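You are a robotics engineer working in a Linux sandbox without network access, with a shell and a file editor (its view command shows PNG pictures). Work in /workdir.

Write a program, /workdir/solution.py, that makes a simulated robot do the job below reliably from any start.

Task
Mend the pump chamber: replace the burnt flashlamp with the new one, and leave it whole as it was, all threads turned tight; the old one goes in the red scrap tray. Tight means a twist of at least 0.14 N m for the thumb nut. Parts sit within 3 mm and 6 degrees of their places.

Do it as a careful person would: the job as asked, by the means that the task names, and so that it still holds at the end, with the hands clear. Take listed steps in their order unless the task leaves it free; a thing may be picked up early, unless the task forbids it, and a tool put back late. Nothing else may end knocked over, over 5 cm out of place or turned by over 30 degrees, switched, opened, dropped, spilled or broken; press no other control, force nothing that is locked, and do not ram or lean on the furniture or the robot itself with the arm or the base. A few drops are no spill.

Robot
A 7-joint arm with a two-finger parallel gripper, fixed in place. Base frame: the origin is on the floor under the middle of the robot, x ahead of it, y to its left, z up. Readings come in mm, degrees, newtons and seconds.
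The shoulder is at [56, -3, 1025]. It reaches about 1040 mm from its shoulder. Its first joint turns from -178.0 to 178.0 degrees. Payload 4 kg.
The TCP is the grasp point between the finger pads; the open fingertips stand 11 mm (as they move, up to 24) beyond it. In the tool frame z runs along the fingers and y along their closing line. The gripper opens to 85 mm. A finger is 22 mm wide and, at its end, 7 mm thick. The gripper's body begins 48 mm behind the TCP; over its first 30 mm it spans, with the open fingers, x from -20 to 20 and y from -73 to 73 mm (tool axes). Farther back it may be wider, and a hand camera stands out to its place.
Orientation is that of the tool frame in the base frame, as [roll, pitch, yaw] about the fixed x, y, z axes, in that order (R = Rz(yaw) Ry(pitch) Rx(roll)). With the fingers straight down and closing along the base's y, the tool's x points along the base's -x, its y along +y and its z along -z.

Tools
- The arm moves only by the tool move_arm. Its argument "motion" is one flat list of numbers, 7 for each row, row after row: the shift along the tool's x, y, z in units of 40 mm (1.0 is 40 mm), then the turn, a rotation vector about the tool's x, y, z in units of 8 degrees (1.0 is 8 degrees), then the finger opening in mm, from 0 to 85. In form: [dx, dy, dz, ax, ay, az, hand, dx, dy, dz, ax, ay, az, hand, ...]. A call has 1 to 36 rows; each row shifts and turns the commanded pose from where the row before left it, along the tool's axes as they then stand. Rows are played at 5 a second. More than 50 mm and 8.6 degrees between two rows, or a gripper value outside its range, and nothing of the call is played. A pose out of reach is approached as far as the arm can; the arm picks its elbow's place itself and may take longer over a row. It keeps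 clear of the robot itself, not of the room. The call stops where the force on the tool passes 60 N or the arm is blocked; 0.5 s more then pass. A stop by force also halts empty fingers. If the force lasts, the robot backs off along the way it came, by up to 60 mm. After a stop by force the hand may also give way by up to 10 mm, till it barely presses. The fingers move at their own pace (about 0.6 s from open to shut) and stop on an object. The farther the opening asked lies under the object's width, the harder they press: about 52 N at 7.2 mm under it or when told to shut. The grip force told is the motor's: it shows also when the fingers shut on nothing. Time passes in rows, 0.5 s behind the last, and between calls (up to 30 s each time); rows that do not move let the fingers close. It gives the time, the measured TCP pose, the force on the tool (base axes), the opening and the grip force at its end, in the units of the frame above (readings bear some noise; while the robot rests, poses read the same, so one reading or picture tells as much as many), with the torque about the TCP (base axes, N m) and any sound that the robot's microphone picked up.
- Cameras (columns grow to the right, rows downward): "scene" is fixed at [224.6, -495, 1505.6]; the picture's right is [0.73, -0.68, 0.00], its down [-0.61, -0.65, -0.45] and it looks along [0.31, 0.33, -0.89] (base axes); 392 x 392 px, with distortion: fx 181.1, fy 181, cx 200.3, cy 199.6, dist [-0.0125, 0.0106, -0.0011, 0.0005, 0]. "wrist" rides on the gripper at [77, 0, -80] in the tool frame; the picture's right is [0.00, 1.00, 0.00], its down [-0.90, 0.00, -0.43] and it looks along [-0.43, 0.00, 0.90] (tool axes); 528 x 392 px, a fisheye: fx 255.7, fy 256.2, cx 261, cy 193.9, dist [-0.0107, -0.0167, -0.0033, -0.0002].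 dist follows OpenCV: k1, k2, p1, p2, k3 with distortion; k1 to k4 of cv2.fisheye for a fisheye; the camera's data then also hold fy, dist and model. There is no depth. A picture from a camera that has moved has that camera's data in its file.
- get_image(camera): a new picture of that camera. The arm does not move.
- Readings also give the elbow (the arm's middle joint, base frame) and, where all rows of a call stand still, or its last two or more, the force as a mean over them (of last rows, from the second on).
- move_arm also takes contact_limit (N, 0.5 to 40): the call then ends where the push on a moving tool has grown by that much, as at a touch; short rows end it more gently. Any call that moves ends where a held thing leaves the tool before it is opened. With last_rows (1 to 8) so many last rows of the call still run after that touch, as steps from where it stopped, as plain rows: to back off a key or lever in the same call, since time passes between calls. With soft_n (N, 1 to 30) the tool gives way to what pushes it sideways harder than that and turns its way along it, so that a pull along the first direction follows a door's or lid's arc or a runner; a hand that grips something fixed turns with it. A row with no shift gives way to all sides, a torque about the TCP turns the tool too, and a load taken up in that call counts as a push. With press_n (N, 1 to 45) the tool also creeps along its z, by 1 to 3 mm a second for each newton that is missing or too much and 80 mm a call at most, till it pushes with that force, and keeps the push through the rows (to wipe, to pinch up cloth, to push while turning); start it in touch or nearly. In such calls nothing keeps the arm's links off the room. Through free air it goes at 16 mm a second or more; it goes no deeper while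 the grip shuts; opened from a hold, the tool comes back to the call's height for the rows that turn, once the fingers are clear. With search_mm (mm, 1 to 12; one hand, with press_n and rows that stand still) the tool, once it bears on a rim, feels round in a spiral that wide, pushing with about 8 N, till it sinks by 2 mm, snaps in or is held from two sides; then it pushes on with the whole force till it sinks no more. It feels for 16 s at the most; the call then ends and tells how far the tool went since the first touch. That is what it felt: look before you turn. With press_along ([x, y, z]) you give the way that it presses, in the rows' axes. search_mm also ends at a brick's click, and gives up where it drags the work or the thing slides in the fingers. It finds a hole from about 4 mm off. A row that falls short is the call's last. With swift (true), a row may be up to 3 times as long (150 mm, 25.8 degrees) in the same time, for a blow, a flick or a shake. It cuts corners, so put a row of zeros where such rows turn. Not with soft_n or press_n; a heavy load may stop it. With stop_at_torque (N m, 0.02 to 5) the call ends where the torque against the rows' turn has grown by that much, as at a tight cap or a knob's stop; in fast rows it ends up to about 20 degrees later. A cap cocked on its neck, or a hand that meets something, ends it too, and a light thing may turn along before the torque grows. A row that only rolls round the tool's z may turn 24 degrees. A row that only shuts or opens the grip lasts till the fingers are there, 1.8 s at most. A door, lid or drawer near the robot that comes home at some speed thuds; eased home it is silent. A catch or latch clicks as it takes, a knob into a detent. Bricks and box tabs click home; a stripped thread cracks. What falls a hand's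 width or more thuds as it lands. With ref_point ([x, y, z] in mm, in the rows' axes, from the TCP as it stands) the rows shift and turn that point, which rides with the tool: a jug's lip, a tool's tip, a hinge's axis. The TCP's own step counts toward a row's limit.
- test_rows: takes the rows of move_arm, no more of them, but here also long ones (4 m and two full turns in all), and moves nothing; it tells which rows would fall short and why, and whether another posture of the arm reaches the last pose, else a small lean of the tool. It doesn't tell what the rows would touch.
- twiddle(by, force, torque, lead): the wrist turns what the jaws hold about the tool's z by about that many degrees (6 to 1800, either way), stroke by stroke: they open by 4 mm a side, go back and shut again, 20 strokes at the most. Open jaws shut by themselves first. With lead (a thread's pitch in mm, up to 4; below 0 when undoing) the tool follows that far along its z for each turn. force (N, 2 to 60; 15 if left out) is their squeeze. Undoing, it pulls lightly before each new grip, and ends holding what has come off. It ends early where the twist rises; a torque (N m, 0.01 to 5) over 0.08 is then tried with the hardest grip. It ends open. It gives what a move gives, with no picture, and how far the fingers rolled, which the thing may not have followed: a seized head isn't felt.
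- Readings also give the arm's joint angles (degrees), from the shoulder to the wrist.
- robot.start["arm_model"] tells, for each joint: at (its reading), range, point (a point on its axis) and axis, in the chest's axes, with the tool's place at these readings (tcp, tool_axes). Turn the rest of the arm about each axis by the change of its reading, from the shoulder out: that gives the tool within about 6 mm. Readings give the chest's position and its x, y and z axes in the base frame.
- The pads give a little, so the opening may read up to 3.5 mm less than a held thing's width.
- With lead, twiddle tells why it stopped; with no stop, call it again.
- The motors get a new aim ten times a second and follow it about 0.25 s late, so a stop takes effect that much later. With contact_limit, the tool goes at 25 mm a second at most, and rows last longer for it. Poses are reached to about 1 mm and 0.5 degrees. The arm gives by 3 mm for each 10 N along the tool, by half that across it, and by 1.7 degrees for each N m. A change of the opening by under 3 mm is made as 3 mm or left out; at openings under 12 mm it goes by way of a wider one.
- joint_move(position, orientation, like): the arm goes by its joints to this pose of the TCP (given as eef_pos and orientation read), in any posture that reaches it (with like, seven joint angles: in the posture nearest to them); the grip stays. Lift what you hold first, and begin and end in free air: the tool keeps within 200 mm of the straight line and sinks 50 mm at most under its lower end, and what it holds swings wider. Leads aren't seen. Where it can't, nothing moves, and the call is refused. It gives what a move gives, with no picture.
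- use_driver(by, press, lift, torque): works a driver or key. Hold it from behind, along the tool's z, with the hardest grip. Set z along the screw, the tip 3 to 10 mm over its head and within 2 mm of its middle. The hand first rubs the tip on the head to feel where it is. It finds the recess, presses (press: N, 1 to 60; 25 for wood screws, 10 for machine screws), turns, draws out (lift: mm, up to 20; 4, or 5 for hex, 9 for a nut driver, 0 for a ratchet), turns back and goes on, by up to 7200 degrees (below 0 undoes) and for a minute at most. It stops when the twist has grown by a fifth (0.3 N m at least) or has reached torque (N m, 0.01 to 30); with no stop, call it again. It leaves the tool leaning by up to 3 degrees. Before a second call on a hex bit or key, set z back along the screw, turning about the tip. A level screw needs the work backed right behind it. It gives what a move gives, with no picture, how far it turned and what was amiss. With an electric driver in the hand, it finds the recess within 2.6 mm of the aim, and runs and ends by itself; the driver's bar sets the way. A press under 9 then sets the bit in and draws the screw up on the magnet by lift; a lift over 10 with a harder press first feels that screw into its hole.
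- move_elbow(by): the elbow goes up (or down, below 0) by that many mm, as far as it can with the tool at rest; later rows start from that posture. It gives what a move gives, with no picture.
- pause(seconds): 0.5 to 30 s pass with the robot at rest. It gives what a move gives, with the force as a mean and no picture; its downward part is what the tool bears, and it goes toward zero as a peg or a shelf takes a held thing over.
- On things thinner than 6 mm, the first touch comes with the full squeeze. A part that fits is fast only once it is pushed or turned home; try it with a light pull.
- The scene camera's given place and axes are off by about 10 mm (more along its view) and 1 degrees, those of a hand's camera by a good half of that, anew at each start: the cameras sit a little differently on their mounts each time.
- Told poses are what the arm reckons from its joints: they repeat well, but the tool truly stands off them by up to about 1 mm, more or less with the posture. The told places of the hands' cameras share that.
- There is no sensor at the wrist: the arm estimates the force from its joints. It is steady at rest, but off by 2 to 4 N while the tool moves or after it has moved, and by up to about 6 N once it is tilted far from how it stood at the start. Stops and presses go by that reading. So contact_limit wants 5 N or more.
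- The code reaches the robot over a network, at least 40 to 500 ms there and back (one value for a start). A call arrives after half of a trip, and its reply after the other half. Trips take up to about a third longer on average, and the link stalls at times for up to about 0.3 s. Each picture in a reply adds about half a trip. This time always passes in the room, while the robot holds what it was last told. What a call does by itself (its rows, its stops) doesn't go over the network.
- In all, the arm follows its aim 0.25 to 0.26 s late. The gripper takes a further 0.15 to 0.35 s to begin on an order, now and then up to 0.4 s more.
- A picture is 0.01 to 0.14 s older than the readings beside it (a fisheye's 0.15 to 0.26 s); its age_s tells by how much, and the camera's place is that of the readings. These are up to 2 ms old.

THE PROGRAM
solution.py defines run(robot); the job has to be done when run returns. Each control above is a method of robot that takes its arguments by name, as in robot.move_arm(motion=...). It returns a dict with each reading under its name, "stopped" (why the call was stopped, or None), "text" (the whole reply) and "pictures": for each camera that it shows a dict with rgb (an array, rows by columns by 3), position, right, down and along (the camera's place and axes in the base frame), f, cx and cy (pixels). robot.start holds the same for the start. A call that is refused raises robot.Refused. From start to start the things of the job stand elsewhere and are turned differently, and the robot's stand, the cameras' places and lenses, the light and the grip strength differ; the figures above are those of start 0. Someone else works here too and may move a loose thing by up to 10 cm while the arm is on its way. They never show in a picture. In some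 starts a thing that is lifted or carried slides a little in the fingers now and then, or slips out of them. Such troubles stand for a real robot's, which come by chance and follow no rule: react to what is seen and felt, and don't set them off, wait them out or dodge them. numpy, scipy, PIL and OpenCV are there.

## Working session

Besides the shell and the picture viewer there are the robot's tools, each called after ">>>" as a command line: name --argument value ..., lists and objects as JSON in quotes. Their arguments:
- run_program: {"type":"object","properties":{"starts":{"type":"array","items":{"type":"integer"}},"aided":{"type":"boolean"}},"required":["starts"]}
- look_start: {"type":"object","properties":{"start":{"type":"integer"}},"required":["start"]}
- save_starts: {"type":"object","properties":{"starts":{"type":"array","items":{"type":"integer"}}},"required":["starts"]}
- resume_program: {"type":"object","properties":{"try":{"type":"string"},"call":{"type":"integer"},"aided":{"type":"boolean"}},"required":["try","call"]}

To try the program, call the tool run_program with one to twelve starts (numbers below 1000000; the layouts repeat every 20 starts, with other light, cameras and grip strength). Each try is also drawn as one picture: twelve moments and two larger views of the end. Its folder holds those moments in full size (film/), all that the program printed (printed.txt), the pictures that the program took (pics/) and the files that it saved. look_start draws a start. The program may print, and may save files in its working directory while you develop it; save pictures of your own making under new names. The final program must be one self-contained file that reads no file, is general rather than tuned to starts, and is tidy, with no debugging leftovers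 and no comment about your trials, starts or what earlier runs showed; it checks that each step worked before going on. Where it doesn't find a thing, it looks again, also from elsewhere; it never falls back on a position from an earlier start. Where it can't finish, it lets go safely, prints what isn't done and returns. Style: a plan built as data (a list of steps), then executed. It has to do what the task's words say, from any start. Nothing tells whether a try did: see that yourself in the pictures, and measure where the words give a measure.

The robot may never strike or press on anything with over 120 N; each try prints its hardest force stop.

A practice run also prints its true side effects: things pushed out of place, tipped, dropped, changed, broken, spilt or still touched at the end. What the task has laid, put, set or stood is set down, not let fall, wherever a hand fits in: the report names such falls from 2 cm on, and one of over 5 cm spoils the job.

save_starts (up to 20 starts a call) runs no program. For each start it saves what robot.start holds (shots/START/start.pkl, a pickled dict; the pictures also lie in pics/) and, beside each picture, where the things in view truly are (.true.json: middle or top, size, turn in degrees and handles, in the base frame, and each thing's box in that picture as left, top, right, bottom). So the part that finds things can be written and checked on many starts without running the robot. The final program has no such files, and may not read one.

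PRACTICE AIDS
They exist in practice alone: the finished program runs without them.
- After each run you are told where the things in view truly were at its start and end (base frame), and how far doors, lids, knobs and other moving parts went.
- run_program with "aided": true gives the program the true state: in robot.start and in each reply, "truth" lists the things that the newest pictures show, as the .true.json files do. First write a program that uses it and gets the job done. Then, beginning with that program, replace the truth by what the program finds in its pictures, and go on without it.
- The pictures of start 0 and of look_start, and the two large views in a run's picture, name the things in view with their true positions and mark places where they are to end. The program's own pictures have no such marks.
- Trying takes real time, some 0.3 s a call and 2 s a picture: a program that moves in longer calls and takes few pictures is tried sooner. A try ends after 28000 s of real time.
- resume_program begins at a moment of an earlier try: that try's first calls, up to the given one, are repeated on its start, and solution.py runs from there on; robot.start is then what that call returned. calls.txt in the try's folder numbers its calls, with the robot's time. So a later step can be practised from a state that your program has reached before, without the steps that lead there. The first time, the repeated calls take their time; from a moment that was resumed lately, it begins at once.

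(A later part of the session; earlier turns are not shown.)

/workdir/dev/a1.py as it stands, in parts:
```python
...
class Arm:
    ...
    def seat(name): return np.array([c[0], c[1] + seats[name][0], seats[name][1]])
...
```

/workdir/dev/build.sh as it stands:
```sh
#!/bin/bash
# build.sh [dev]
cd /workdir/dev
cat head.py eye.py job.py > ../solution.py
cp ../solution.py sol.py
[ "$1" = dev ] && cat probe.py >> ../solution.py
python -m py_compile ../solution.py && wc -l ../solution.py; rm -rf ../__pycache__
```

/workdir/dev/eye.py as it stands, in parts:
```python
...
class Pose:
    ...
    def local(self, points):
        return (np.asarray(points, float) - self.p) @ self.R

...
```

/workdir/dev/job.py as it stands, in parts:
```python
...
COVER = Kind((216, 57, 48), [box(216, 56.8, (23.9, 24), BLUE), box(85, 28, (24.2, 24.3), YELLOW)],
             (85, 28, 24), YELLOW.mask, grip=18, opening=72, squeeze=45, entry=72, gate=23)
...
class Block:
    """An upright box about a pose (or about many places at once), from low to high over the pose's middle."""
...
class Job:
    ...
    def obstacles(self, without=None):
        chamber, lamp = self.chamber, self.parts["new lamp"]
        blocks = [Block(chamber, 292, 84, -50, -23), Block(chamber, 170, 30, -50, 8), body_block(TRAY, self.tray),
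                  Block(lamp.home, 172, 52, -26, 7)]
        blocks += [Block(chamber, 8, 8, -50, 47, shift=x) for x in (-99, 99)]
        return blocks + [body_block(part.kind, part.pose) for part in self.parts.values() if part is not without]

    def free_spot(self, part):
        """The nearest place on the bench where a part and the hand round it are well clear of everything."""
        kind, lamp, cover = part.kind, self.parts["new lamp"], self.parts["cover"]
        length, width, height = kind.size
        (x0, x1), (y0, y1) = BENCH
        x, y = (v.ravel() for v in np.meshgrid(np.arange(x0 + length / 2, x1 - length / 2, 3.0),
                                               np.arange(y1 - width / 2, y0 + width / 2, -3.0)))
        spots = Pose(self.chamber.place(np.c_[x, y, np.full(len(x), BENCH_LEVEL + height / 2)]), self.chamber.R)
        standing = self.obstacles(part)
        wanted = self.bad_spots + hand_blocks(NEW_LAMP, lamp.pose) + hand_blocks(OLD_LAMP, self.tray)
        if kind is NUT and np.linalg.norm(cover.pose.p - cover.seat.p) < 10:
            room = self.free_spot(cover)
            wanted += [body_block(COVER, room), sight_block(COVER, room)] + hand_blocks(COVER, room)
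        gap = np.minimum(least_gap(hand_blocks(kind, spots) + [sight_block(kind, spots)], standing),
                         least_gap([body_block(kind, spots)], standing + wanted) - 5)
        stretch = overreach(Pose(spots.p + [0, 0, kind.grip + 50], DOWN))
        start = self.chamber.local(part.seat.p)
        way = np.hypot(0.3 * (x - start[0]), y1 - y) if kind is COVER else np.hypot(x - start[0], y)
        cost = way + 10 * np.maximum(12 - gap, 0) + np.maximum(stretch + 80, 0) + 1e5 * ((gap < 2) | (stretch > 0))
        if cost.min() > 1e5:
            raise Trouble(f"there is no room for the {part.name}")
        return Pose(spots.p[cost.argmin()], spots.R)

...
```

View /workdir/m.png

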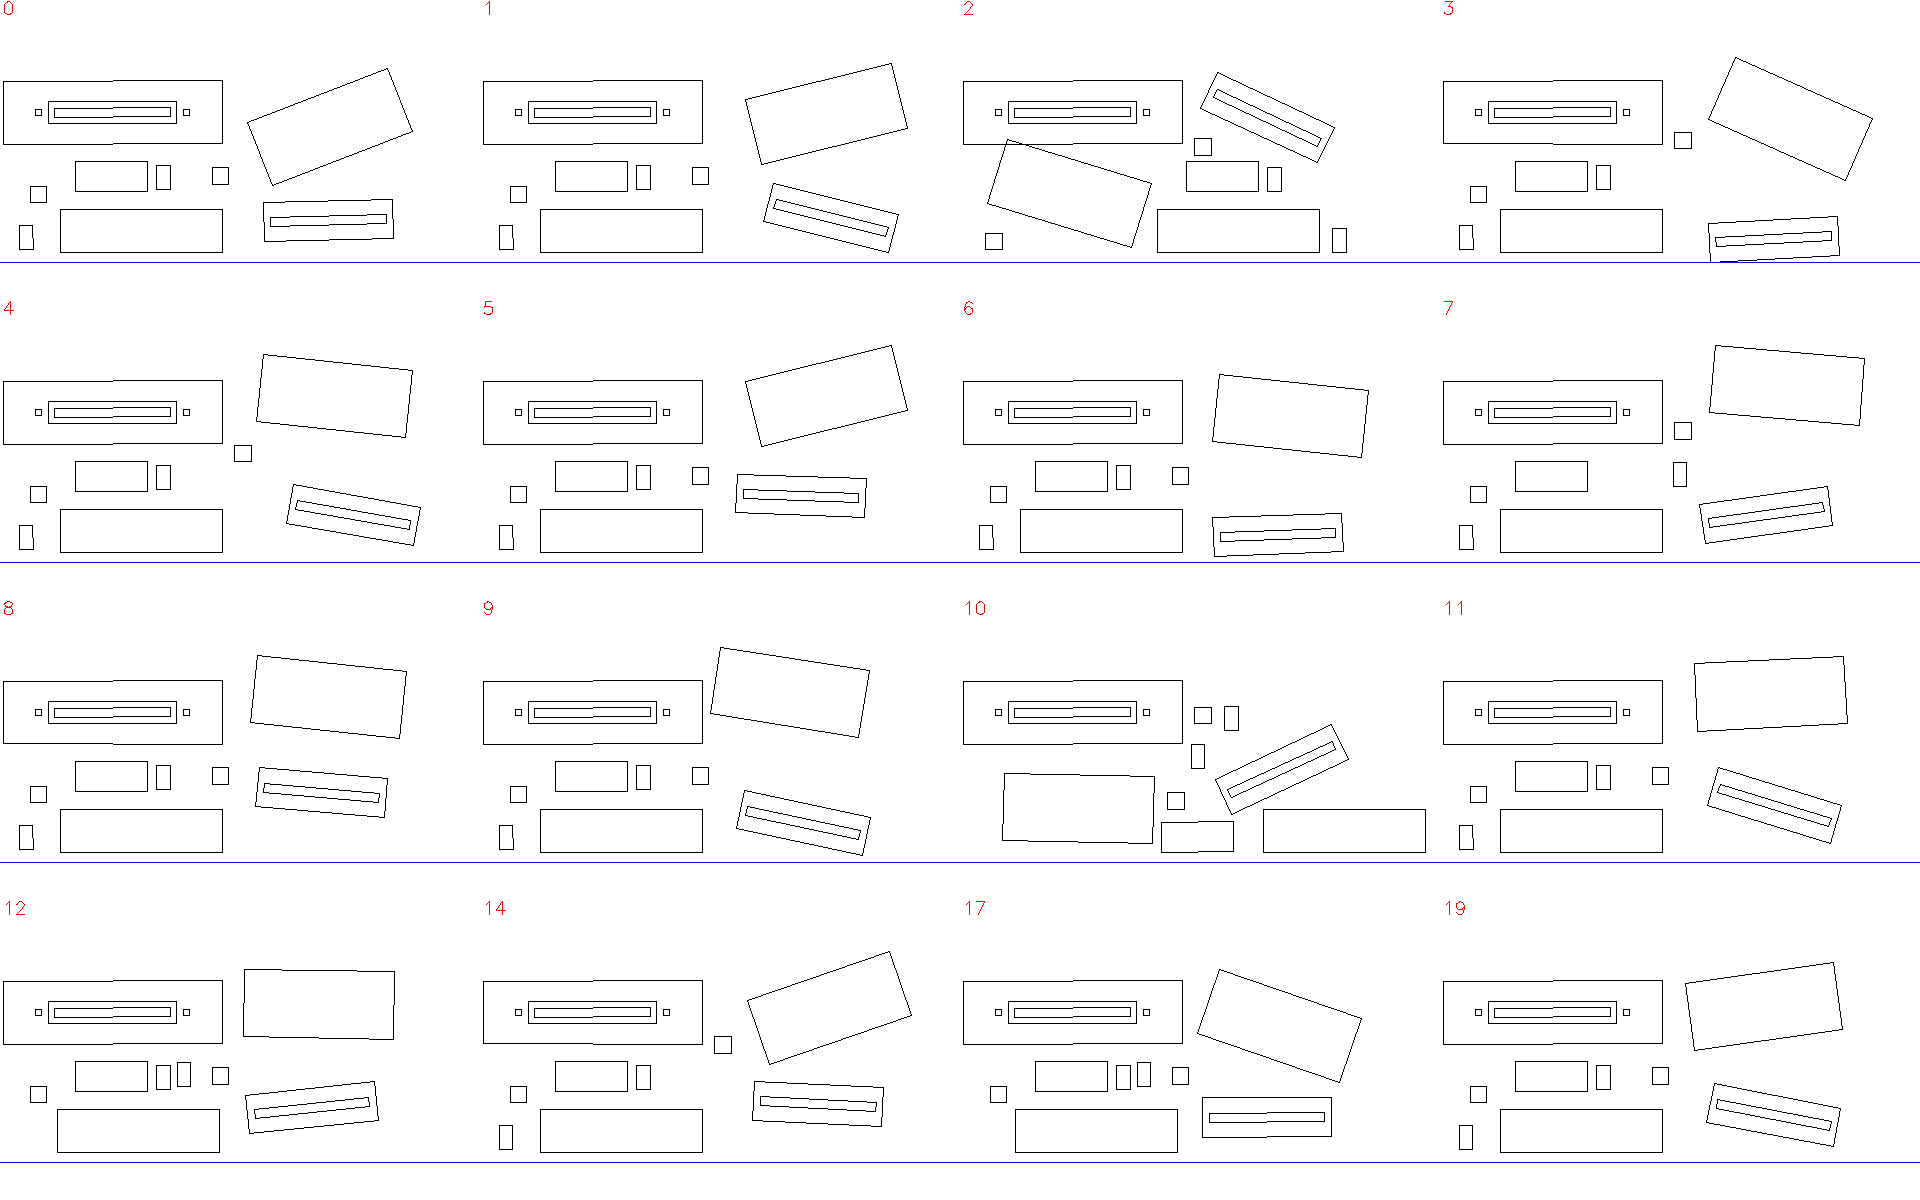

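```bash
cd /workdir/dev && python - <<'EOF'
s=open('job.py').read()
s=s.replace("Block(chamber, 292, 84, -50, -23)","Block(chamber, 292, 76, -50, -23)")
s=s.replace('''        start = self.chamber.local(part.seat.p)
        way = np.hypot(0.3 * (x - start[0]), y1 - y) if kind is COVER else np.hypot(x - start[0], y)
        cost = way + 10 * np.maximum(12 - gap, 0) + np.maximum(stretch + 80, 0) + 1e5 * ((gap < 2) | (stretch > 0))
''','''        if kind is COVER:
            cost = np.hypot(0.3 * x, y1 - y)
        else:
            cost = np.hypot(0.5 * x, y) + 2 * np.maximum(np.maximum(x - x1, y - y1) + 45, 0)
        cost += 10 * np.maximum(12 - gap, 0) + np.maximum(stretch + 80, 0) + 1e5 * ((gap < 2) | (stretch > 0))
''')
open('job.py','w').write(s)
EOF
./build.sh dev && python t8.py
```

```text
1101 ../solution.py
0  nut(-144,81 g12)  nut(-33,108 g5) over(1,157 g11) hood(58,82 g5) clip(-65,85 g7) clip(-134,139 g12) 0.4s
1  nut(-171,66 g13)  nut(-162,121 g12) over(1,157 g68) hood(1,82 g5) clip(-167,13 g7) clip(-68,85 g7) 0.4s
2  nut(-174,45 g12)  nut(-144,99 g12) over(-221,157 g51) hood(-212,84 g5) clip(-356,140 g14) clip(-278,88 g3) 0.4s
3  nut(-174,37 g16)  nut(-144,90 g11) over(0,157 g68) hood(-221,85 g22) clip(0,83 g10) clip(-31,83 g10) 0.4s
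4  nut(-174,54 g12)  nut(-213,60 g14) over(1,157 g68) hood(0,82 g5) clip(-131,94 g12) clip(-167,113 g12) 0.4s
5  nut(-144,81 g12)  nut(-171,30 g9) over(1,157 g68) hood(1,82 g5) clip(-68,85 g7) clip(-134,139 g12) 0.4s
6  nut(-144,81 g12)  nut(-183,84 g13) over(1,157 g68) hood(1,82 g5) clip(-68,85 g7) clip(-221,91 g11) 0.3s
7  nut(-174,24 g16)  nut(-144,81 g12) over(1,157 g68) hood(-251,57 g14) clip(1,83 g10) clip(-32,83 g10) 0.3s
8  nut(-144,81 g12)  nut(-177,52 g5) over(1,157 g68) hood(0,82 g5) clip(-68,85 g7) clip(-134,139 g12) 0.3s
9  nut(-144,81 g12)  nut(-183,57 g14) over(0,157 g68) hood(0,82 g5) clip(-68,85 g7) clip(-134,139 g12) 0.3s
10  nut(-174,3 g16)  nut(-213,3 g16) over(-362,157 g33) hood(-422,16 g42) clip(-140,85 g12) clip(-251,7 g10) 0.3s
11  nut(-144,81 g12)  nut(-174,48 g7) over(1,157 g68) hood(0,82 g5) clip(-68,85 g7) clip(-134,139 g12) 0.3s
12  nut(-144,81 g12)  nut(-180,69 g6) over(0,157 g68) hood(0,82 g5) clip(-68,85 g7) clip(-134,139 g12) 0.3s
14  nut(-174,43 g16)  nut(-144,96 g11) over(1,157 g68) hood(1,82 g5) clip(-68,85 g7) clip(90,86 g7) 0.3s
17  nut(-144,81 g12)  nut(-180,75 g6) over(1,157 g68) hood(0,82 g5) clip(-68,85 g7) clip(91,86 g7) 0.3s
19  nut(-144,81 g12)  nut(-159,135 g12) over(1,157 g68) hood(1,82 g5) clip(-68,85 g7) clip(90,86 g7) 0.3s
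```

>>> run_program --starts '[60,62,69]' --aided true

```text
start 60: the program ran to its end; ended at 311 s after 86 calls; force stops 0; side effects: pc nut is still touched; picture: runs/013_start60/film.png
truly, at the start (base frame, mm): new flashlamp middle [416.0, -298.0, 926.0], turned -89.0 degrees; chamber cover middle [560.0, -10.0, 950.0], turned -90.0 degrees; thumb nut middle [560.0, 89.0, 984.0], turned -90.0 degrees; thumb nut middle [560.0, -109.0, 984.0], turned -90.0 degrees; red scrap tray top [541.0, -300.0, 904.0], turned -69.0 degrees; lamp rest middle [416.0, -298.0, 914.0], turned -89.0 degrees; scrap tray middle [541.0, -300.0, 911.0], turned -69.0 degrees; long steel post middle [670.0, -190.0, 952.0], turned -90.0 degrees
truly, at the end (base frame, mm): new flashlamp middle [416.0, -298.0, 926.0], turned -89.0 degrees; chamber cover middle [560.0, -10.0, 950.0], turned -90.0 degrees; thumb nut middle [560.0, 89.0, 984.0], turned -90.0 degrees; thumb nut middle [502.0, -110.0, 1024.0], turned 41.0 degrees; red scrap tray top [541.0, -300.0, 904.0], turned -69.0 degrees; long steel post middle [670.0, -190.0, 952.0], turned -90.0 degrees; laser safety glasses middle [722.0, -30.0, 925.0], turned -80.0 degrees; scrap tray middle [541.0, -300.0, 911.0], turned -69.0 degrees; lamp rest middle [416.0, -298.0, 914.0], turned -89.0 degrees; short steel post middle [740.0, -230.0, 940.0], turned -90.0 degrees; grey glass filter middle [750.0, -321.0, 931.0], turned -90.0 degrees; red glass filter middle [750.0, -356.0, 931.0], turned -90.0 degrees; filter rack middle [750.0, -350.0, 913.0], turned -90.0 degrees; blue glass filter middle [750.0, -391.0, 931.0], turned -90.0 degrees; laser power knob middle [914.0, -10.0, 955.0], turned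 to 135.0 degrees (shut 0.0, open 270.0)
truly, parts that move: laser power knob turns from 0 (shut) to 270 (open) degrees: 135 at the start, 135 to 135 on the way, 135 at the end; laser switch turns from 0 (shut) to 90 (open) degrees: 0 at the start, 0 to 0 on the way, 0 at the end
Stopped, as a place is out of reach. Not done: unscrew the right nut; unscrew the left nut; lift off the cover; lift off the hood; pull off the left clip; pull off the right clip; lay the burnt lamp in the scrap tray; lay the new lamp in the chamber; snap on the right clip; snap on the left clip; put on the hood; put on the cover; screw the left nut tight; screw the right nut tight; see that the burnt lamp is still in the tray; take the hand away

start 62: the program ran to its end; ended at 536 s after 107 calls; force stops 0; side effects: pc nut is still touched; picture: runs/013_start62/film.png
truly, at the start (base frame, mm): new flashlamp middle [603.0, -370.0, 926.0], turned -115.0 degrees; chamber cover middle [610.0, -110.0, 950.0], turned -90.0 degrees; thumb nut middle [610.0, -11.0, 984.0], turned -90.0 degrees; thumb nut middle [610.0, -209.0, 984.0], turned -90.0 degrees; red scrap tray top [502.0, -106.0, 905.0], turned 73.0 degrees; scrap tray middle [502.0, -106.0, 912.0], turned 73.0 degrees
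truly, at the end (base frame, mm): new flashlamp middle [603.0, -370.0, 926.0], turned -115.0 degrees; chamber cover middle [610.0, -110.0, 950.0], turned -90.0 degrees; thumb nut middle [563.0, -117.0, 1024.0], turned 32.0 degrees; thumb nut middle [563.0, -285.0, 910.0], turned 91.0 degrees; red scrap tray top [502.0, -106.0, 905.0], turned 73.0 degrees; scrap tray middle [502.0, -106.0, 912.0], turned 73.0 degrees; laser safety glasses middle [772.0, -130.0, 925.0], turned -80.0 degrees; long steel post middle [720.0, -290.0, 952.0], turned -90.0 degrees; lamp rest middle [603.0, -370.0, 914.0], turned -115.0 degrees; short steel post middle [790.0, -330.0, 940.0], turned -90.0 degrees; grey glass filter middle [800.0, -421.0, 931.0], turned -90.0 degrees; laser power knob middle [964.0, -110.0, 955.0], turned to 135.0 degrees (shut 0.0, open 270.0); filter rack middle [800.0, -450.0, 913.0], turned -90.0 degrees; red glass filter middle [800.0, -456.0, 931.0], turned -90.0 degrees
truly, parts that move: laser power knob turns from 0 (shut) to 270 (open) degrees: 135 at the start, 135 to 135 on the way, 135 at the end; laser switch turns from 0 (shut) to 90 (open) degrees: 0 at the start, 0 to 0 on the way, 0 at the end; filter wheel turns from 0 (shut) to 270 (open) degrees: 0 at the start, 0 to 0 on the way, 0 at the end; post holder thumbscrew turns from 0 (shut) to 360 (open) degrees: 0 at the start, 0 to 0 on the way, 0 at the end
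Stopped, as a place is out of reach. Not done: unscrew the left nut; lift off the cover; lift off the hood; pull off the left clip; pull off the right clip; lay the burnt lamp in the scrap tray; lay the new lamp in the chamber; snap on the right clip; snap on the left clip; put on the hood; put on the cover; screw the left nut tight; screw the right nut tight; see that the burnt lamp is still in the tray; take the hand away

start 69: the program ran to its end; ended at 1372 s after 410 calls; force stops 0; side effects: none; picture: runs/013_start69/film.png
truly, at the start (base frame, mm): new flashlamp middle [513.0, -391.0, 926.0], turned -102.0 degrees; chamber cover middle [660.0, -110.0, 950.0], turned -90.0 degrees; thumb nut middle [660.0, -209.0, 984.0], turned -90.0 degrees; red scrap tray top [687.0, -373.0, 904.0], turned -99.0 degrees; lamp rest middle [513.0, -391.0, 914.0], turned -102.0 degrees; scrap tray middle [687.0, -373.0, 911.0], turned -99.0 degrees
truly, at the end (base frame, mm): chamber cover middle [660.0, -110.0, 950.0], turned -90.0 degrees; thumb nut middle [660.0, -11.0, 984.0], turned 77.0 degrees; thumb nut middle [660.0, -209.0, 984.0], turned 69.0 degrees; burnt flashlamp middle [691.0, -373.0, 910.0], turned -99.0 degrees; red scrap tray top [687.0, -373.0, 904.0], turned -99.0 degrees; lamp rest middle [513.0, -391.0, 914.0], turned -102.0 degrees; laser safety glasses middle [822.0, -130.0, 925.0], turned -80.0 degrees; long steel post middle [770.0, -290.0, 952.0], turned -90.0 degrees; scrap tray middle [687.0, -373.0, 911.0], turned -99.0 degrees
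truly, parts that move: laser power knob turns from 0 (shut) to 270 (open) degrees: 135 at the start, 135 to 135 on the way, 135 at the end; laser switch turns from 0 (shut) to 90 (open) degrees: 0 at the start, 0 to 0 on the way, 0 at the end; filter wheel turns from 0 (shut) to 270 (open) degrees: 0 at the start, 0 to 0 on the way, 0 at the end; post holder thumbscrew turns from 0 (shut) to 360 (open) degrees: 0 at the start, 0 to 0 on the way, 0 at the end
The flashlamp is replaced, the chamber is whole and the burnt lamp lies in the scrap tray.
```

```bash
cd /workdir && grep -v "truth" runs/013_start60/log.txt | cut -c1-230 | sed -n '1,200p' | grep -v "^  pic" | head -130
```

```text
=== STEP measure_chamber
    measure_chamber.spot_chamber 8.0 [440.1 -20.2 1184.8] [179.9 -24.9 0.0] F [-1 -2 -1] w 85.2 0.0  
  fit measure_chamber.spot_chamber.fit share 0.63 step [-0.6 8.5 27.1 0.0 0.0 0.3] at [561.2 -6.4 955.1] yaw 90.3 
    measure_chamber.go 13.7 [491.2 -6.5 1104.7] [-180.0 -20.3 0.5] F [-1 1 1] w 85.2 0.1  
  fit measure_chamber.fit share 0.92 step [1.6 0.6 -3.2 0.0 0.0 -0.2] at [560.6 -4.8 952.0] yaw 90.1 [0.10 0.19 2.80 -0.09 -0.30 0.06]
    measure_chamber.go 16.4 [540.8 -5.1 1092.2] [179.8 0.2 -44.9] F [-0 0 0] w 85.2 0.0  
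  fit measure_chamber.fit share 0.94 step [-4.5 -0.5 -2.3 0.0 0.0 -0.0] at [561.1 -9.3 949.7] yaw 90.1 [4.66 -0.87 4.65 -0.20 -0.32 0.10]
    measure_chamber.go 19.0 [561.3 20.9 1055.4] [-179.8 0.2 -90.0] F [-1 -0 1] w 85.2 0.0  
  fit measure_chamber.fit share 0.96 step [0.2 0.3 -0.2 0.0 0.0 0.1] at [560.8 -9.1 949.4] yaw 90.2 [4.72 -0.50 5.19 -0.17 -0.33 0.02]
    measure_chamber.go 22.9 [520.5 -9.4 1054.0] [179.9 -0.1 0.3] F [0 2 -1] w 85.2 0.1  
  fit measure_chamber.fit share 0.97 step [-0.4 0.4 1.8 0.0 0.0 0.8] at [560.5 -9.5 951.2] yaw 91.0 [4.75 0.27 3.28 -0.10 -0.07 -0.70]
    measure_chamber.go 26.8 [560.9 -39.3 1056.0] [-179.5 0.0 91.1] F [0 0 1] w 85.2 0.0  
  fit measure_chamber.fit share 0.98 step [-0.1 -0.1 -0.0 0.0 0.0 -0.1] at [560.6 -9.7 951.2] yaw 90.8 [4.31 0.08 3.32 -0.11 0.01 -0.56]
    measure_chamber.go 30.7 [560.5 -30.2 1051.1] [-154.8 -9.9 -1.6] F [0 1 1] w 85.2 0.1  
  fit measure_chamber.fit share 0.97 step [-0.1 -0.0 -1.3 0.0 0.0 -0.6] at [560.6 -9.7 950.0] yaw 90.2 [4.57 -1.19 4.54 -0.36 -0.18 0.03]
    measure_chamber.go 33.6 [561.1 11.1 1050.4] [154.7 -9.7 2.3] F [1 0 -0] w 85.2 0.0  
  fit measure_chamber.fit share 0.96 step [0.0 0.0 -0.1 0.0 0.0 -0.4] at [560.6 -9.7 949.9] yaw 89.9 [4.62 -1.51 4.76 -0.43 -0.25 0.39]
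    measure_chamber.go 36.5 [490.7 -9.5 1034.6] [-180.0 -35.0 0.3] F [1 -1 -2] w 85.2 0.0  
  fit measure_chamber.fit share 0.96 step [-0.0 0.0 0.4 0.0 0.0 -0.0] at [560.6 -9.7 950.3] yaw 89.8 [4.65 -1.13 4.41 -0.36 -0.26 0.39]
    measure_chamber.go 41.2 [561.6 89.0 1042.6] [179.8 0.0 -90.4] F [-1 1 0] w 85.2 0.1  
  fit measure_chamber.fit share 0.96 step [0.0 0.0 0.0 0.0 0.0 0.1] at [560.6 -9.7 950.3] yaw 89.9 [4.60 -1.10 4.37 -0.35 -0.24 0.30]
    measure_chamber.go 43.6 [560.6 10.4 1042.5] [-179.7 0.0 -90.1] F [2 1 2] w 85.2 0.2  
  fit measure_chamber.fit share 0.96 step [0.1 0.0 0.0 0.0 0.0 -0.0] at [560.6 -9.7 950.3] yaw 89.9 [4.60 -1.08 4.36 -0.35 -0.25 0.32]
    measure_chamber.go 45.9 [560.0 -70.0 1042.6] [179.8 0.1 -90.1] F [-0 1 1] w 85.2 0.0  
  fit measure_chamber.fit share 0.90 step [-0.0 -0.0 -0.0 0.0 0.0 0.0] at [560.6 -9.7 950.3] yaw 90.0 [4.62 -1.07 4.34 -0.34 -0.25 0.29]
  fit measure_chamber.fit share 0.90 step [-0.0 -0.0 0.0 0.0 0.0 -0.0] at [560.6 -9.7 950.3] yaw 90.0 [4.49 -1.29 4.33 -0.41 -0.21 0.31]
  fit measure_chamber.fit share 0.75 step [0.2 0.0 0.0 0.0 0.0 0.0] at [560.6 -9.5 950.3] yaw 90.0 
=== STEP find_tray
    find.view_from_above.travel.go 50.6 [431.5 -68.4 1150.3] [-179.8 -25.3 -10.6] F [1 -1 -1] w 85.2 0.2  
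    find.view_from_above.travel.go 53.3 [442.3 -284.5 1150.6] [179.8 -25.0 -36.3] F [1 1 -1] w 85.2 0.0  
  fit find_tray.find_on_bench.find.fit share 0.91 step [-3.2 2.1 0.7 0.0 0.0 1.4] at [541.5 -299.6 912.5] yaw 111.4 
=== STEP find_new_lamp-newlamp
    find.view_from_above.travel.go 56.0 [431.6 -67.6 1151.1] [-180.0 -25.1 -10.5] F [1 -1 -2] w 85.2 0.0  
    find.view_from_above.travel.go 58.7 [442.4 -284.5 1150.1] [179.9 -24.9 -36.4] F [-0 1 1] w 85.2 0.1  
  fit find_new_lamp.find_on_bench.find.fit share 0.57 step [1.8 0.5 -0.3 0.0 0.0 -0.6] at [416.0 -297.7 926.1] yaw 91.4 
  fit find_new_lamp.find_on_bench.find.fit share 0.21 step [1.7 -2.6 -0.0 0.0 0.0 -1.6] at [531.1 38.1 926.3] yaw 86.4 
  fit find_new_lamp.find_on_bench.find.fit share 0.26 step [6.5 -3.4 -0.0 0.0 0.0 -2.3] at [531.7 -64.9 926.3] yaw 89.7 
  fit find_new_lamp.find_on_bench.find.fit share 0.03 step [1.3 -13.5 -0.0 0.0 0.0 9.4] at [266.0 -110.6 926.3] yaw 89.4 
  fit find_new_lamp.find_on_bench.find.fit share 0.18 step [3.5 -0.3 -0.1 0.0 0.0 2.1] at [504.9 -76.0 926.3] yaw 90.1 
  fit find_new_lamp.find_on_bench.find.fit share 0.14 step [0.8 0.3 -0.0 0.0 0.0 -1.9] at [444.2 47.3 926.3] yaw 90.1 
  fit find_new_lamp.find_on_bench.find.fit share 0.00 step [-0.1 1.1 0.0 0.0 0.0 1.2] at [265.6 -244.9 926.3] yaw 53.2 
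  fit find_new_lamp.find_on_bench.find.fit share 0.02 step [-1.5 -1.9 0.1 0.0 0.0 0.0] at [441.0 -149.4 926.4] yaw 0.0 
=== STEP take_off-rightnut
    fetch.approach.travel.set_fingers 61.6 [442.3 -284.3 1150.2] [179.9 -24.9 -36.4] F [-0 1 0] w 35.6 0.0  
    fetch.approach.travel.go 64.2 [561.8 -108.3 1066.5] [179.9 0.0 -90.2] F [0 -1 0] w 35.6 0.0  
  fit fetch.approach.confirm.fit share 0.81 step [-0.1 -0.1 0.0 0.0 0.0 0.0] at [560.7 -108.6 984.8] yaw 90.0 
    take_off.fetch.approach.go 65.9 [560.7 -109.0 1031.9] [180.0 0.0 -90.1] F [1 -1 -0] w 35.6 0.1  
  fit fetch.approach.confirm.fit share 0.84 step [-0.5 0.2 0.1 0.0 0.0 0.0] at [560.5 -109.2 984.9] yaw 90.0 
    take_off.fetch.approach.go 68.6 [560.8 -109.1 1000.7] [180.0 0.0 -90.1] F [2 1 2] w 35.6 0.1  
  fit fetch.approach.confirm.fit share 0.93 step [-0.3 -0.2 0.1 0.0 0.0 0.0] at [560.6 -109.4 985.0] yaw 90.0 
    take_off.fetch.unscrew.twiddle 146.5 [560.6 -108.9 1005.2] [179.9 -0.2 -179.9] F [-0 1 -0] w 32.5 0.1  ['fingers rolled: -990.0', 'strokes: 6']
    take_off.fetch.unscrew.twiddle 215.8 [560.6 -108.9 1007.6] [-179.8 0.6 179.9] F [-1 1 -0] w 32.5 0.0  ['fingers rolled: -720.0', 'strokes: 5']
    take_off.fetch.unscrew.twiddle 266.6 [561.2 -109.3 1014.0] [-180.0 0.6 179.6] F [1 1 -1] w 22.0 49.1 it has come off its thread and is still held ['fingers rolled: -540.0', 'strokes: 4']
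  fit take_off.fetch.fit share 0.75 step [-0.6 -0.1 -2.2 0.0 0.0 0.0] at [560.8 -109.4 995.3] yaw -0.4 
    take_off.fetch.go 268.9 [561.5 -109.4 1039.9] [-180.0 0.6 179.6] F [-0 -0 -2] w 22.0 48.6  
    set_aside.set_down.travel.go 270.1 [561.5 -109.1 1041.9] [-180.0 0.6 179.6] F [0 0 -2] w 22.0 49.0  
    set_aside.set_down.travel.go 272.1 [531.2 -124.8 1042.0] [-179.8 0.5 -148.4] F [1 1 0] w 22.0 48.8  ['out of reach, approached as far as the arm can: row 5 (row 5: joint 6, 7 at its end (1 is at the shoulder); short by 6.0 mm 
    set_aside.set_down.travel.go 273.0 [531.3 -124.4 1042.2] [-179.8 0.5 -147.9] F [2 1 1] w 22.0 49.0  ['out of reach, approached as far as the arm can: row 1 (row 1: joint 6, 7 at its end (1 is at the shoulder); short by 7.0 mm 
    set_aside.set_down.travel.go 273.9 [530.0 -123.4 1041.8] [-179.8 0.5 -147.9] F [2 0 0] w 22.0 49.2  ['out of reach, approached as far as the arm can: row 1 (row 1: joint 6, 7 at its end (1 is at the shoulder); short by 7.0 mm 
!!! TROUBLE take_off-rightnut a place is out of reach
    set_aside.set_down.travel.go 274.9 [529.1 -123.7 1041.3] [-179.8 0.5 -147.4] F [2 1 -0] w 22.0 48.8  ['out of reach, approached as far as the arm can: row 1 (row 1: joint 6, 7 at its end (1 is at the shoulder); short by 7.0 mm
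    set_aside.set_down.travel.go 275.8 [527.8 -122.8 1040.9] [-179.7 0.5 -146.9] F [1 1 -1] w 22.0 48.9  ['out of reach, approached as far as the arm can: row 1 (row 1: joint 6, 7 at its end (1 is at the shoulder); short by 7.0 mm
    set_aside.set_down.travel.go 276.7 [527.0 -122.4 1040.3] [-179.7 0.5 -146.9] F [2 1 1] w 22.0 49.5  ['out of reach, approached as far as the arm can: row 1 (row 1: joint 6, 7 at its end (1 is at the shoulder); short by 7.0 mm 
!!! TROUBLE take_off-rightnut a place is out of reach
    set_aside.set_down.travel.go 277.7 [526.0 -122.6 1040.0] [-179.6 1.0 -146.4] F [1 -0 1] w 22.0 48.5  ['out of reach, approached as far as the arm can: row 1 (row 1: joint 6, 7 at its end (1 is at the shoulder); short by 7.0 mm
    set_aside.set_down.travel.go 278.6 [525.2 -121.0 1039.3] [-179.5 1.0 -146.4] F [0 -1 -0] w 22.0 48.7  ['out of reach, approached as far as the arm can: row 1 (row 1: joint 6, 7 at its end (1 is at the shoulder); short by 7.0 m
    set_aside.set_down.travel.go 279.5 [524.4 -121.6 1039.6] [-179.5 1.0 -145.9] F [0 0 1] w 22.0 48.9  ['out of reach, approached as far as the arm can: row 1 (row 1: joint 6, 7 at its end (1 is at the shoulder); short by 7.0 mm 
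!!! TROUBLE take_off-rightnut a place is out of reach
    set_aside.set_down.travel.go 280.7 [524.3 -120.5 1041.3] [-179.6 1.0 -145.9] F [-0 0 -0] w 22.0 48.6  
    set_aside.set_down.travel.go 281.6 [524.3 -120.5 1041.3] [-179.6 1.0 -145.9] F [-0 0 -0] w 22.0 48.6  ['out of reach, approached as far as the arm can: row 1 (row 1: joint 6, 7 at its end (1 is at the shoulder); short by 8.0 m
    set_aside.set_down.travel.go 282.5 [523.1 -120.8 1041.2] [-179.6 1.0 -145.9] F [-0 1 2] w 22.0 48.9  ['out of reach, approached as far as the arm can: row 1 (row 1: joint 6, 7 at its end (1 is at the shoulder); short by 8.0 mm
    set_aside.set_down.travel.go 283.4 [521.9 -120.1 1041.1] [-179.4 1.5 -145.4] F [2 2 0] w 22.0 49.0  ['out of reach, approached as far as the arm can: row 1 (row 1: joint 6, 7 at its end (1 is at the shoulder); short by 7.0 mm 
!!! TROUBLE take_off-rightnut a place is out of reach
    set_aside.set_down.travel.go 284.4 [521.2 -119.7 1040.5] [-178.9 1.3 -144.9] F [1 2 0] w 22.0 48.6  ['out of reach, approached as far as the arm can: row 1 (row 1: joint 6, 7 at its end (1 is at the shoulder); short by 7.0 mm 
    set_aside.set_down.travel.go 285.3 [519.8 -119.0 1040.2] [-178.9 1.3 -144.9] F [1 1 -0] w 22.0 48.5  ['out of reach, approached as far as the arm can: row 1 (row 1: joint 6, 7 at its end (1 is at the shoulder); short by 7.0 mm
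    set_aside.set_down.travel.go 286.2 [518.9 -118.9 1039.3] [-178.9 1.3 -144.4] F [1 1 0] w 22.0 49.0  ['out of reach, approached as far as the arm can: row 1 (row 1: joint 6, 7 at its end (1 is at the shoulder); short by 7.0 mm 
!!! TROUBLE take_off-rightnut a place is out of reach
    set_aside.set_down.travel.go 287.4 [518.6 -118.3 1042.5] [-178.9 1.3 -144.4] F [0 0 -1] w 22.0 48.4  
    set_aside.set_down.travel.go 288.4 [518.6 -118.3 1042.4] [-178.9 1.3 -144.4] F [0 0 -1] w 22.0 48.7  ['out of reach, approached as far as the arm can: row 1 (row 1: joint 6, 7 at its end (1 is at the shoulder); short by 8.0 mm
    set_aside.set_down.travel.go 289.2 [518.0 -117.6 1042.1] [-178.8 1.8 -144.4] F [0 1 -1] w 22.0 48.8  ['out of reach, approached as far as the arm can: row 1 (row 1: joint 6, 7 at its end (1 is at the shoulder); short by 7.0 mm
    set_aside.set_down.travel.go 290.2 [516.7 -116.9 1041.3] [-178.8 1.7 -143.9] F [0 1 1] w 22.0 48.6  ['out of reach, approached as far as the arm can: row 1 (row 1: joint 6, 7 at its end (1 is at the shoulder); short by 7.0 mm 
!!! TROUBLE take_off-rightnut a place is out of reach
=== STEP lambda
    set_aside.set_down.travel.go 291.2 [515.4 -117.5 1041.0] [-178.8 1.7 -143.4] F [1 1 0] w 22.0 48.8  ['out of reach, approached as far as the arm can: row 1 (row 1: joint 6, 7 at its end (1 is at the shoulder); short by 7.0 mm 
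    set_aside.set_down.travel.go 292.1 [515.1 -116.2 1040.7] [-178.8 1.7 -143.4] F [0 1 0] w 22.0 48.9  ['out of reach, approached as far as the arm can: row 1 (row 1: joint 6, 7 at its end (1 is at the shoulder); short by 7.0 mm 
    set_aside.set_down.travel.go 293.0 [513.9 -115.8 1040.4] [-178.8 1.7 -142.9] F [0 2 -0] w 22.0 49.0  ['out of reach, approached as far as the arm can: row 1 (row 1: joint 6, 7 at its end (1 is at the shoulder); short by 7.0 mm
!!! TROUBLE lambda a place is out of reach
    set_aside.set_down.travel.go 294.4 [514.0 -115.7 1042.8] [-178.8 1.7 -142.9] F [0 1 -0] w 22.0 48.8  
    set_aside.set_down.travel.go 295.3 [512.4 -114.8 1041.7] [-178.1 2.0 -142.9] F [1 -0 1] w 22.0 48.4  ['out of reach, approached as far as the arm can: row 1 (row 1: joint 6, 7 at its end (1 is at the shoulder); short by 7.0 mm
    set_aside.set_down.travel.go 296.2 [511.5 -115.1 1041.4] [-178.1 2.0 -142.4] F [1 1 -0] w 22.0 48.2  ['out of reach, approached as far as the arm can: row 1 (row 1: joint 6, 7 at its end (1 is at the shoulder); short by 7.0 mm
    set_aside.set_down.travel.go 297.2 [510.5 -114.1 1041.4] [-178.1 2.0 -142.3] F [1 0 -0] w 22.0 48.8  ['out of reach, approached as far as the arm can: row 1 (row 1: joint 6, 7 at its end (1 is at the shoulder); short by 7.0 mm
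!!! TROUBLE lambda a place is out of reach
    set_aside.set_down.travel.go 298.1 [510.2 -113.3 1041.2] [-178.1 1.9 -141.8] F [1 -2 -0] w 22.0 48.6  ['out of reach, approached as far as the arm can: row 1 (row 1: joint 6, 7 at its end (1 is at the shoulder); short by 7.0 m
    set_aside.set_down.travel.go 299.1 [509.3 -113.6 1040.0] [-178.1 1.9 -141.8] F [2 -0 -0] w 22.0 48.7  ['out of reach, approached as far as the arm can: row 1 (row 1: joint 6, 7 at its end (1 is at the shoulder); short by 7.0 m
    set_aside.set_down.travel.go 300.0 [508.2 -112.8 1039.6] [-177.9 2.3 -141.3] F [2 -0 0] w 22.0 48.8  ['out of reach, approached as far as the arm can: row 1 (row 1: joint 6, 7 at its end (1 is at the shoulder); short by 7.0 mm
!!! TROUBLE lambda a place is out of reach
    set_aside.set_down.travel.go 301.1 [508.0 -113.0 1043.2] [-177.9 2.4 -141.3] F [1 0 -1] w 22.0 48.8  
    set_aside.set_down.travel.go 302.1 [508.0 -113.0 1043.0] [-177.9 2.4 -141.3] F [1 0 -1] w 22.0 48.9  ['out of reach, approached as far as the arm can: row 1 (row 1: joint 6, 7 at its end (1 is at the shoulder); short by 7.0 mm
    set_aside.set_down.travel.go 303.0 [506.6 -112.3 1042.8] [-177.9 2.4 -141.3] F [1 -1 0] w 22.0 49.0  ['out of reach, approached as far as the arm can: row 1 (row 1: joint 6, 7 at its end (1 is at the shoulder); short by 7.0 mm
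    set_aside.set_down.travel.go 303.9 [505.6 -111.5 1041.7] [-177.9 2.4 -140.9] F [-0 -1 1] w 22.0 49.0  ['out of reach, approached as far as the arm can: row 1 (row 1: joint 6, 7 at its end (1 is at the shoulder); short by 7.0 m
!!! TROUBLE lambda a place is out of reach
    set_aside.set_down.travel.go 304.9 [505.6 -111.4 1041.8] [-177.9 2.4 -140.9] F [-0 -1 1] w 22.0 48.7  ['out of reach, approached as far as the arm can: row 1 (row 1: joint 6, 7 at its end (1 is at the shoulder); short by 7.0 m
    set_aside.set_down.travel.go 305.8 [504.7 -110.7 1041.4] [-177.9 2.4 -140.4] F [0 -0 -0] w 22.0 48.6  ['out of reach, approached as far as the arm can: row 1 (row 1: joint 6, 7 at its end (1 is at the shoulder); short by 7.0 m
    set_aside.set_down.travel.go 306.7 [503.3 -110.8 1040.8] [-177.4 2.5 -140.0] F [-1 0 0] w 22.0 48.8  ['out of reach, approached as far as the arm can: row 1 (row 1: joint 6, 7 at its end (1 is at the shoulder); short by 7.0 mm
!!! TROUBLE lambda a place is out of reach
    set_aside.set_down.travel.go 307.9 [502.9 -109.5 1042.9] [-177.4 2.5 -139.9] F [1 -1 0] w 22.0 48.7  
    set_aside.set_down.travel.go 308.8 [502.9 -109.6 1042.7] [-177.4 2.5 -139.9] F [1 -1 0] w 22.0 48.7  ['out of reach, approached as far as the arm can: row 1 (row 1: joint 6, 7 at its end (1 is at the shoulder); short by 7.0 mm
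    set_aside.set_down.travel.go 309.7 [502.6 -109.7 1042.2] [-177.5 2.5 -140.0] F [0 -1 -1] w 22.0 48.7  ['out of reach, approached as far as the arm can: row 1 (row 1: joint 6, 7 at its end (1 is at the shoulder); short by 7.0 m
    set_aside.set_down.travel.go 310.6 [501.5 -108.8 1042.5] [-177.4 2.5 -139.4] F [1 -0 -0] w 22.0 49.5  ['out of reach, approached as far as the arm can: row 1 (row 1: joint 6, 7 at its end (1 is at the shoulder); short by 7.0 m
!!! TROUBLE lambda a place is out of reach
END
```

```bash
cd /workdir && grep -E "TOUCH|TROUBLE|STEP|CRASH|END" runs/013_start69/log.txt | cut -c1-150
```

```text
=== STEP measure_chamber
=== STEP find_tray
=== STEP find_new_lamp-newlamp
=== STEP take_off-rightnut
  TOUCH take_off-rightnut h 1.2 off aim [-0.2 -0.9] off seat -
=== STEP take_off-leftnut
  TOUCH take_off-leftnut h -0.4 off aim [-0.6 -0.8] off seat -
=== STEP take_off-cover
  TOUCH take_off-cover h 0.4 off aim [0.4 0.2] off seat -
=== STEP take_off-hood
  TOUCH take_off-hood h 1.3 off aim [-0.4 -1.0] off seat -
=== STEP take_off-leftclip
  TOUCH take_off-leftclip h 0.7 off aim [-0.1 -0.6] off seat -
=== STEP take_off-rightclip
  TOUCH take_off-rightclip h 0.7 off aim [0.5 0.1] off seat -
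=== STEP scrap-burntlamp
  TOUCH scrap-burntlamp h -0.5 off aim [-0.1 -0.3] off seat -
=== STEP put_on-newlamp
  TOUCH put_on-newlamp h 3.7 off aim [-0.6 -0.2] off seat [-0.6 -0.2]
  TOUCH put_on-newlamp h 4.2 off aim [-0.4 -0.1] off seat [-0.4 -0.1]
  TOUCH put_on-newlamp h 3.9 off aim [0.3 0.1] off seat [0.3 0.7]
  TOUCH put_on-newlamp h 4.2 off aim [0.2 0.1] off seat [0.2 -0.5]
  TOUCH put_on-newlamp h 3.9 off aim [-0.8 -0.1] off seat [-0.0 -0.1]
  TOUCH put_on-newlamp h 0.1 off aim [0.1 -0.3] off seat [-0.7 -0.3]
=== STEP put_on-rightclip
  TOUCH put_on-rightclip h 11.2 off aim [0.1 -0.6] off seat [0.1 -0.6]
  TOUCH put_on-rightclip h 1.4 off aim [-0.0 0.2] off seat [-0.0 0.2]
=== STEP put_on-leftclip
  TOUCH put_on-leftclip h 11.1 off aim [0.2 -0.6] off seat [0.2 -0.6]
  TOUCH put_on-leftclip h 1.3 off aim [-0.5 0.3] off seat [-0.5 0.3]
=== STEP put_on-hood
  TOUCH put_on-hood h 5.3 off aim [0.3 -0.8] off seat [0.3 -0.8]
  TOUCH put_on-hood h 0.5 off aim [-0.5 -0.4] off seat [-0.5 -0.4]
=== STEP put_on-cover
  TOUCH put_on-cover h -0.2 off aim [0.1 0.2] off seat [0.1 0.2]
=== STEP put_on-leftnut
  TOUCH put_on-leftnut h 0.7 off aim [-0.7 0.4] off seat [-0.7 0.4]
=== STEP put_on-rightnut
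  TOUCH put_on-rightnut h -0.2 off aim [0.5 0.5] off seat [0.5 0.5]
=== STEP check_scrap-burntlamp
=== STEP withdraw
END
```

```bash
cd /workdir && awk '/STEP take_off-cover/,/STEP put_on-rightclip/' runs/013_start69/log.txt | grep -E "fit |STEP|truth.*lamp" | cut -c1-170 | sed 's/take_off.//; s/fetch.approach.//; s/put_on.//' | head -70; grep "measure_chamber.fit" runs/013_start69/log.txt | tail -2
```

```text
=== STEP cover
  fit confirm.fit share 0.99 step [-0.1 0.1 -0.1 0.0 0.0 -0.0] at [660.1 -110.1 949.8] yaw 90.0 
  fit confirm.fit share 1.00 step [0.1 -0.1 0.1 0.0 0.0 -0.0] at [660.2 -109.9 949.9] yaw 89.9 
  fit confirm.fit share 1.00 step [-0.3 0.3 0.1 0.0 0.0 0.0] at [659.9 -110.2 950.0] yaw 89.9 
  fit fetch.fit share 1.00 step [0.1 0.2 -0.1 0.0 0.0 0.2] at [659.6 -110.1 949.9] yaw 89.9 
        truth ('burnt flashlamp', (660.0, -110.0, 950.0), -90.0, 0)
  fit set_aside.set_down.check_load.fit share 0.99 step [0.5 -0.1 0.0 0.0 -0.5 0.0] at [503.3 -109.4 979.7] yaw 89.9 
  fit set_aside.confirm.fit share 1.00 step [0.1 -0.4 0.2 0.0 0.0 0.0] at [503.0 -108.5 924.7] yaw 90.4 
=== STEP hood
  fit confirm.fit share 0.79 step [-0.3 0.0 0.2 0.0 0.0 0.0] at [660.2 -110.3 946.2] yaw 90.0 
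  fit confirm.fit share 0.76 step [-0.3 0.0 0.3 0.0 0.0 -0.0] at [660.1 -110.7 946.5] yaw 90.0 
  fit confirm.fit share 0.58 step [-0.3 0.2 -0.1 0.0 0.0 -0.0] at [660.0 -111.0 946.4] yaw 90.0 
  fit fetch.fit share 0.55 step [-0.1 0.1 0.3 0.0 0.0 0.2] at [660.6 -111.2 946.7] yaw 89.9 
  fit set_aside.set_down.check_load.fit share 0.82 step [0.2 -0.0 -0.3 -0.0 0.0 -0.0] at [578.6 -108.2 974.5] yaw 89.9 
  fit set_aside.confirm.fit share 0.86 step [0.2 0.7 0.6 0.0 0.0 0.1] at [578.5 -109.1 921.1] yaw 89.8 
=== STEP leftclip
  fit confirm.fit share 0.96 step [0.0 -0.2 -0.0 0.0 0.0 0.2] at [660.4 -45.0 953.9] yaw 90.2 
  fit confirm.fit share 0.96 step [0.1 0.2 0.1 0.0 0.0 -0.1] at [660.2 -44.9 954.1] yaw 90.1 
  fit confirm.fit share 0.98 step [-0.4 0.3 0.1 0.0 0.0 -0.2] at [659.8 -45.3 954.2] yaw 90.0 
  fit fetch.fit share 0.98 step [0.1 0.2 -0.0 0.0 0.0 0.0] at [659.7 -45.2 954.2] yaw 90.1 
  fit set_aside.set_down.check_load.fit share 0.67 step [-0.8 0.1 0.1 -0.0 0.1 -0.0] at [574.6 -181.0 969.3] yaw 90.2 
  fit set_aside.confirm.fit share 0.99 step [-0.1 -0.2 0.2 0.0 0.0 -0.0] at [575.0 -181.2 914.6] yaw 89.6 
=== STEP rightclip
  fit confirm.fit share 0.96 step [0.0 0.1 0.1 0.0 0.0 -0.2] at [660.1 -174.9 954.1] yaw 89.8 
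  fit confirm.fit share 0.97 step [-0.5 0.1 0.0 0.0 0.0 0.3] at [660.0 -175.5 954.1] yaw 90.1 
  fit confirm.fit share 0.86 step [0.1 -0.0 0.0 0.0 0.0 0.1] at [660.0 -175.4 954.1] yaw 90.2 
  fit fetch.fit share 0.82 step [0.1 0.1 -0.1 0.0 0.0 -0.0] at [659.9 -175.3 954.0] yaw 90.1 
  fit set_aside.set_down.check_load.fit share 0.88 step [-0.0 0.2 -0.2 -0.0 0.4 -0.0] at [520.3 -243.8 969.2] yaw 90.1 
  fit set_aside.confirm.fit share 0.99 step [0.1 -0.1 0.2 0.0 0.0 0.2] at [520.2 -243.4 914.7] yaw 90.3 
=== STEP scrap-burntlamp
  fit confirm.fit share 0.82 step [-1.4 0.1 0.0 0.0 0.0 -0.0] at [660.1 -111.4 949.9] yaw 90.0 
  fit confirm.fit share 0.85 step [0.1 0.3 0.0 0.0 0.0 0.2] at [659.8 -111.3 949.9] yaw 90.2 
  fit confirm.fit share 0.64 step [-0.2 -0.2 -0.1 0.0 0.0 -0.0] at [659.9 -111.6 949.9] yaw 90.2 
  fit scrap.fetch.fit share 0.59 step [0.0 -0.2 0.1 0.0 0.0 -0.1] at [660.0 -111.5 950.0] yaw 90.4 
        truth ('burnt flashlamp', (687.0, -372.0, 965.0), -99.0, 11)
  fit scrap.fit share 0.87 step [-0.4 0.9 1.5 0.0 0.0 -0.0] at [686.6 -373.9 911.9] yaw 81.1 
        truth ('burnt flashlamp', (688.0, -373.0, 966.0), -99.0, 12)
  fit scrap.set_down.check_load.fit share 0.79 step [1.1 0.1 -0.2 -0.0 0.0 -0.0] at [687.7 -372.8 965.5] yaw 81.0 
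        truth ('burnt flashlamp', (691.0, -373.0, 910.0), -99.0, 20)
  fit scrap.confirm.fit share 0.85 step [1.3 -3.6 -0.3 0.0 0.0 0.1] at [691.2 -373.3 910.2] yaw 81.2 
=== STEP newlamp
  fit confirm.fit share 0.86 step [-1.5 0.1 0.0 0.0 0.0 -0.2] at [512.5 -392.0 925.7] yaw 78.2 
  fit confirm.fit share 0.81 step [0.2 0.3 0.1 0.0 0.0 0.1] at [512.3 -391.8 925.8] yaw 78.3 
  fit confirm.fit share 0.79 step [-0.2 -0.2 0.2 0.0 0.0 -0.0] at [512.4 -392.0 926.0] yaw 78.3 
        truth ('new flashlamp', (512.0, -391.0, 926.0), -102.0, 0)
  fit fetch.fit share 0.61 step [-0.3 -0.0 -0.0 0.0 0.0 -0.0] at [511.9 -392.2 926.0] yaw 78.3 
        truth ('new flashlamp', (660.0, -109.0, 983.0), -90.0, 0)
  fit insert.check_load.fit share 0.41 step [0.7 -0.1 -0.3 -0.0 -0.1 0.0] at [659.6 -109.2 982.7] yaw 90.1 
        truth ('new flashlamp', (661.0, -109.0, 962.0), -90.0, 3)
  fit insert.check_load.fit share 0.46 step [0.2 -0.0 -0.2 -0.0 -0.2 -0.0] at [661.0 -109.8 961.2] yaw 89.9 
        truth ('new flashlamp', (660.0, -109.0, 961.0), -90.0, 3)
  fit insert.check_load.fit share 0.36 step [0.3 -0.0 -0.3 -0.0 -0.2 0.0] at [660.3 -109.9 960.5] yaw 90.0 
        truth ('new flashlamp', (659.0, -109.0, 961.0), -90.0, 3)
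  fit insert.check_load.fit share 0.52 step [0.4 -0.0 -0.4 -0.0 -0.3 0.0] at [659.5 -109.4 960.2] yaw 90.0 
        truth ('new flashlamp', (661.0, -109.0, 961.0), -90.0, 3)
  fit insert.check_load.fit share 0.31 step [0.2 -0.0 -0.2 -0.0 -0.1 -0.0] at [660.8 -109.5 960.8] yaw 90.0 
  fit insert.check_load.fit share 0.45 step [0.4 -0.2 -0.5 0.0 -0.2 0.0] at [660.0 -109.5 960.3] yaw 90.0 
        truth ('new flashlamp', (660.0, -110.0, 950.0), -90.0, 0)
  fit is_seated.fit share 0.56 step [-0.9 -0.3 0.7 0.0 -0.1 0.0] at [660.5 -110.9 950.6] yaw 90.0 
=== STEP rightclip
  fit measure_chamber.fit share 0.92 step [0.0 0.0 -0.0 0.0 0.0 0.0] at [660.2 -110.2 949.9] yaw 90.0 [-6.67 -4.39 5.71 -0.76 -0.41 -0.11]
  fit measure_chamber.fit share 0.76 step [0.2 -0.0 0.0 0.0 0.0 0.0] at [660.2 -110.0 949.9] yaw 90.0 
```

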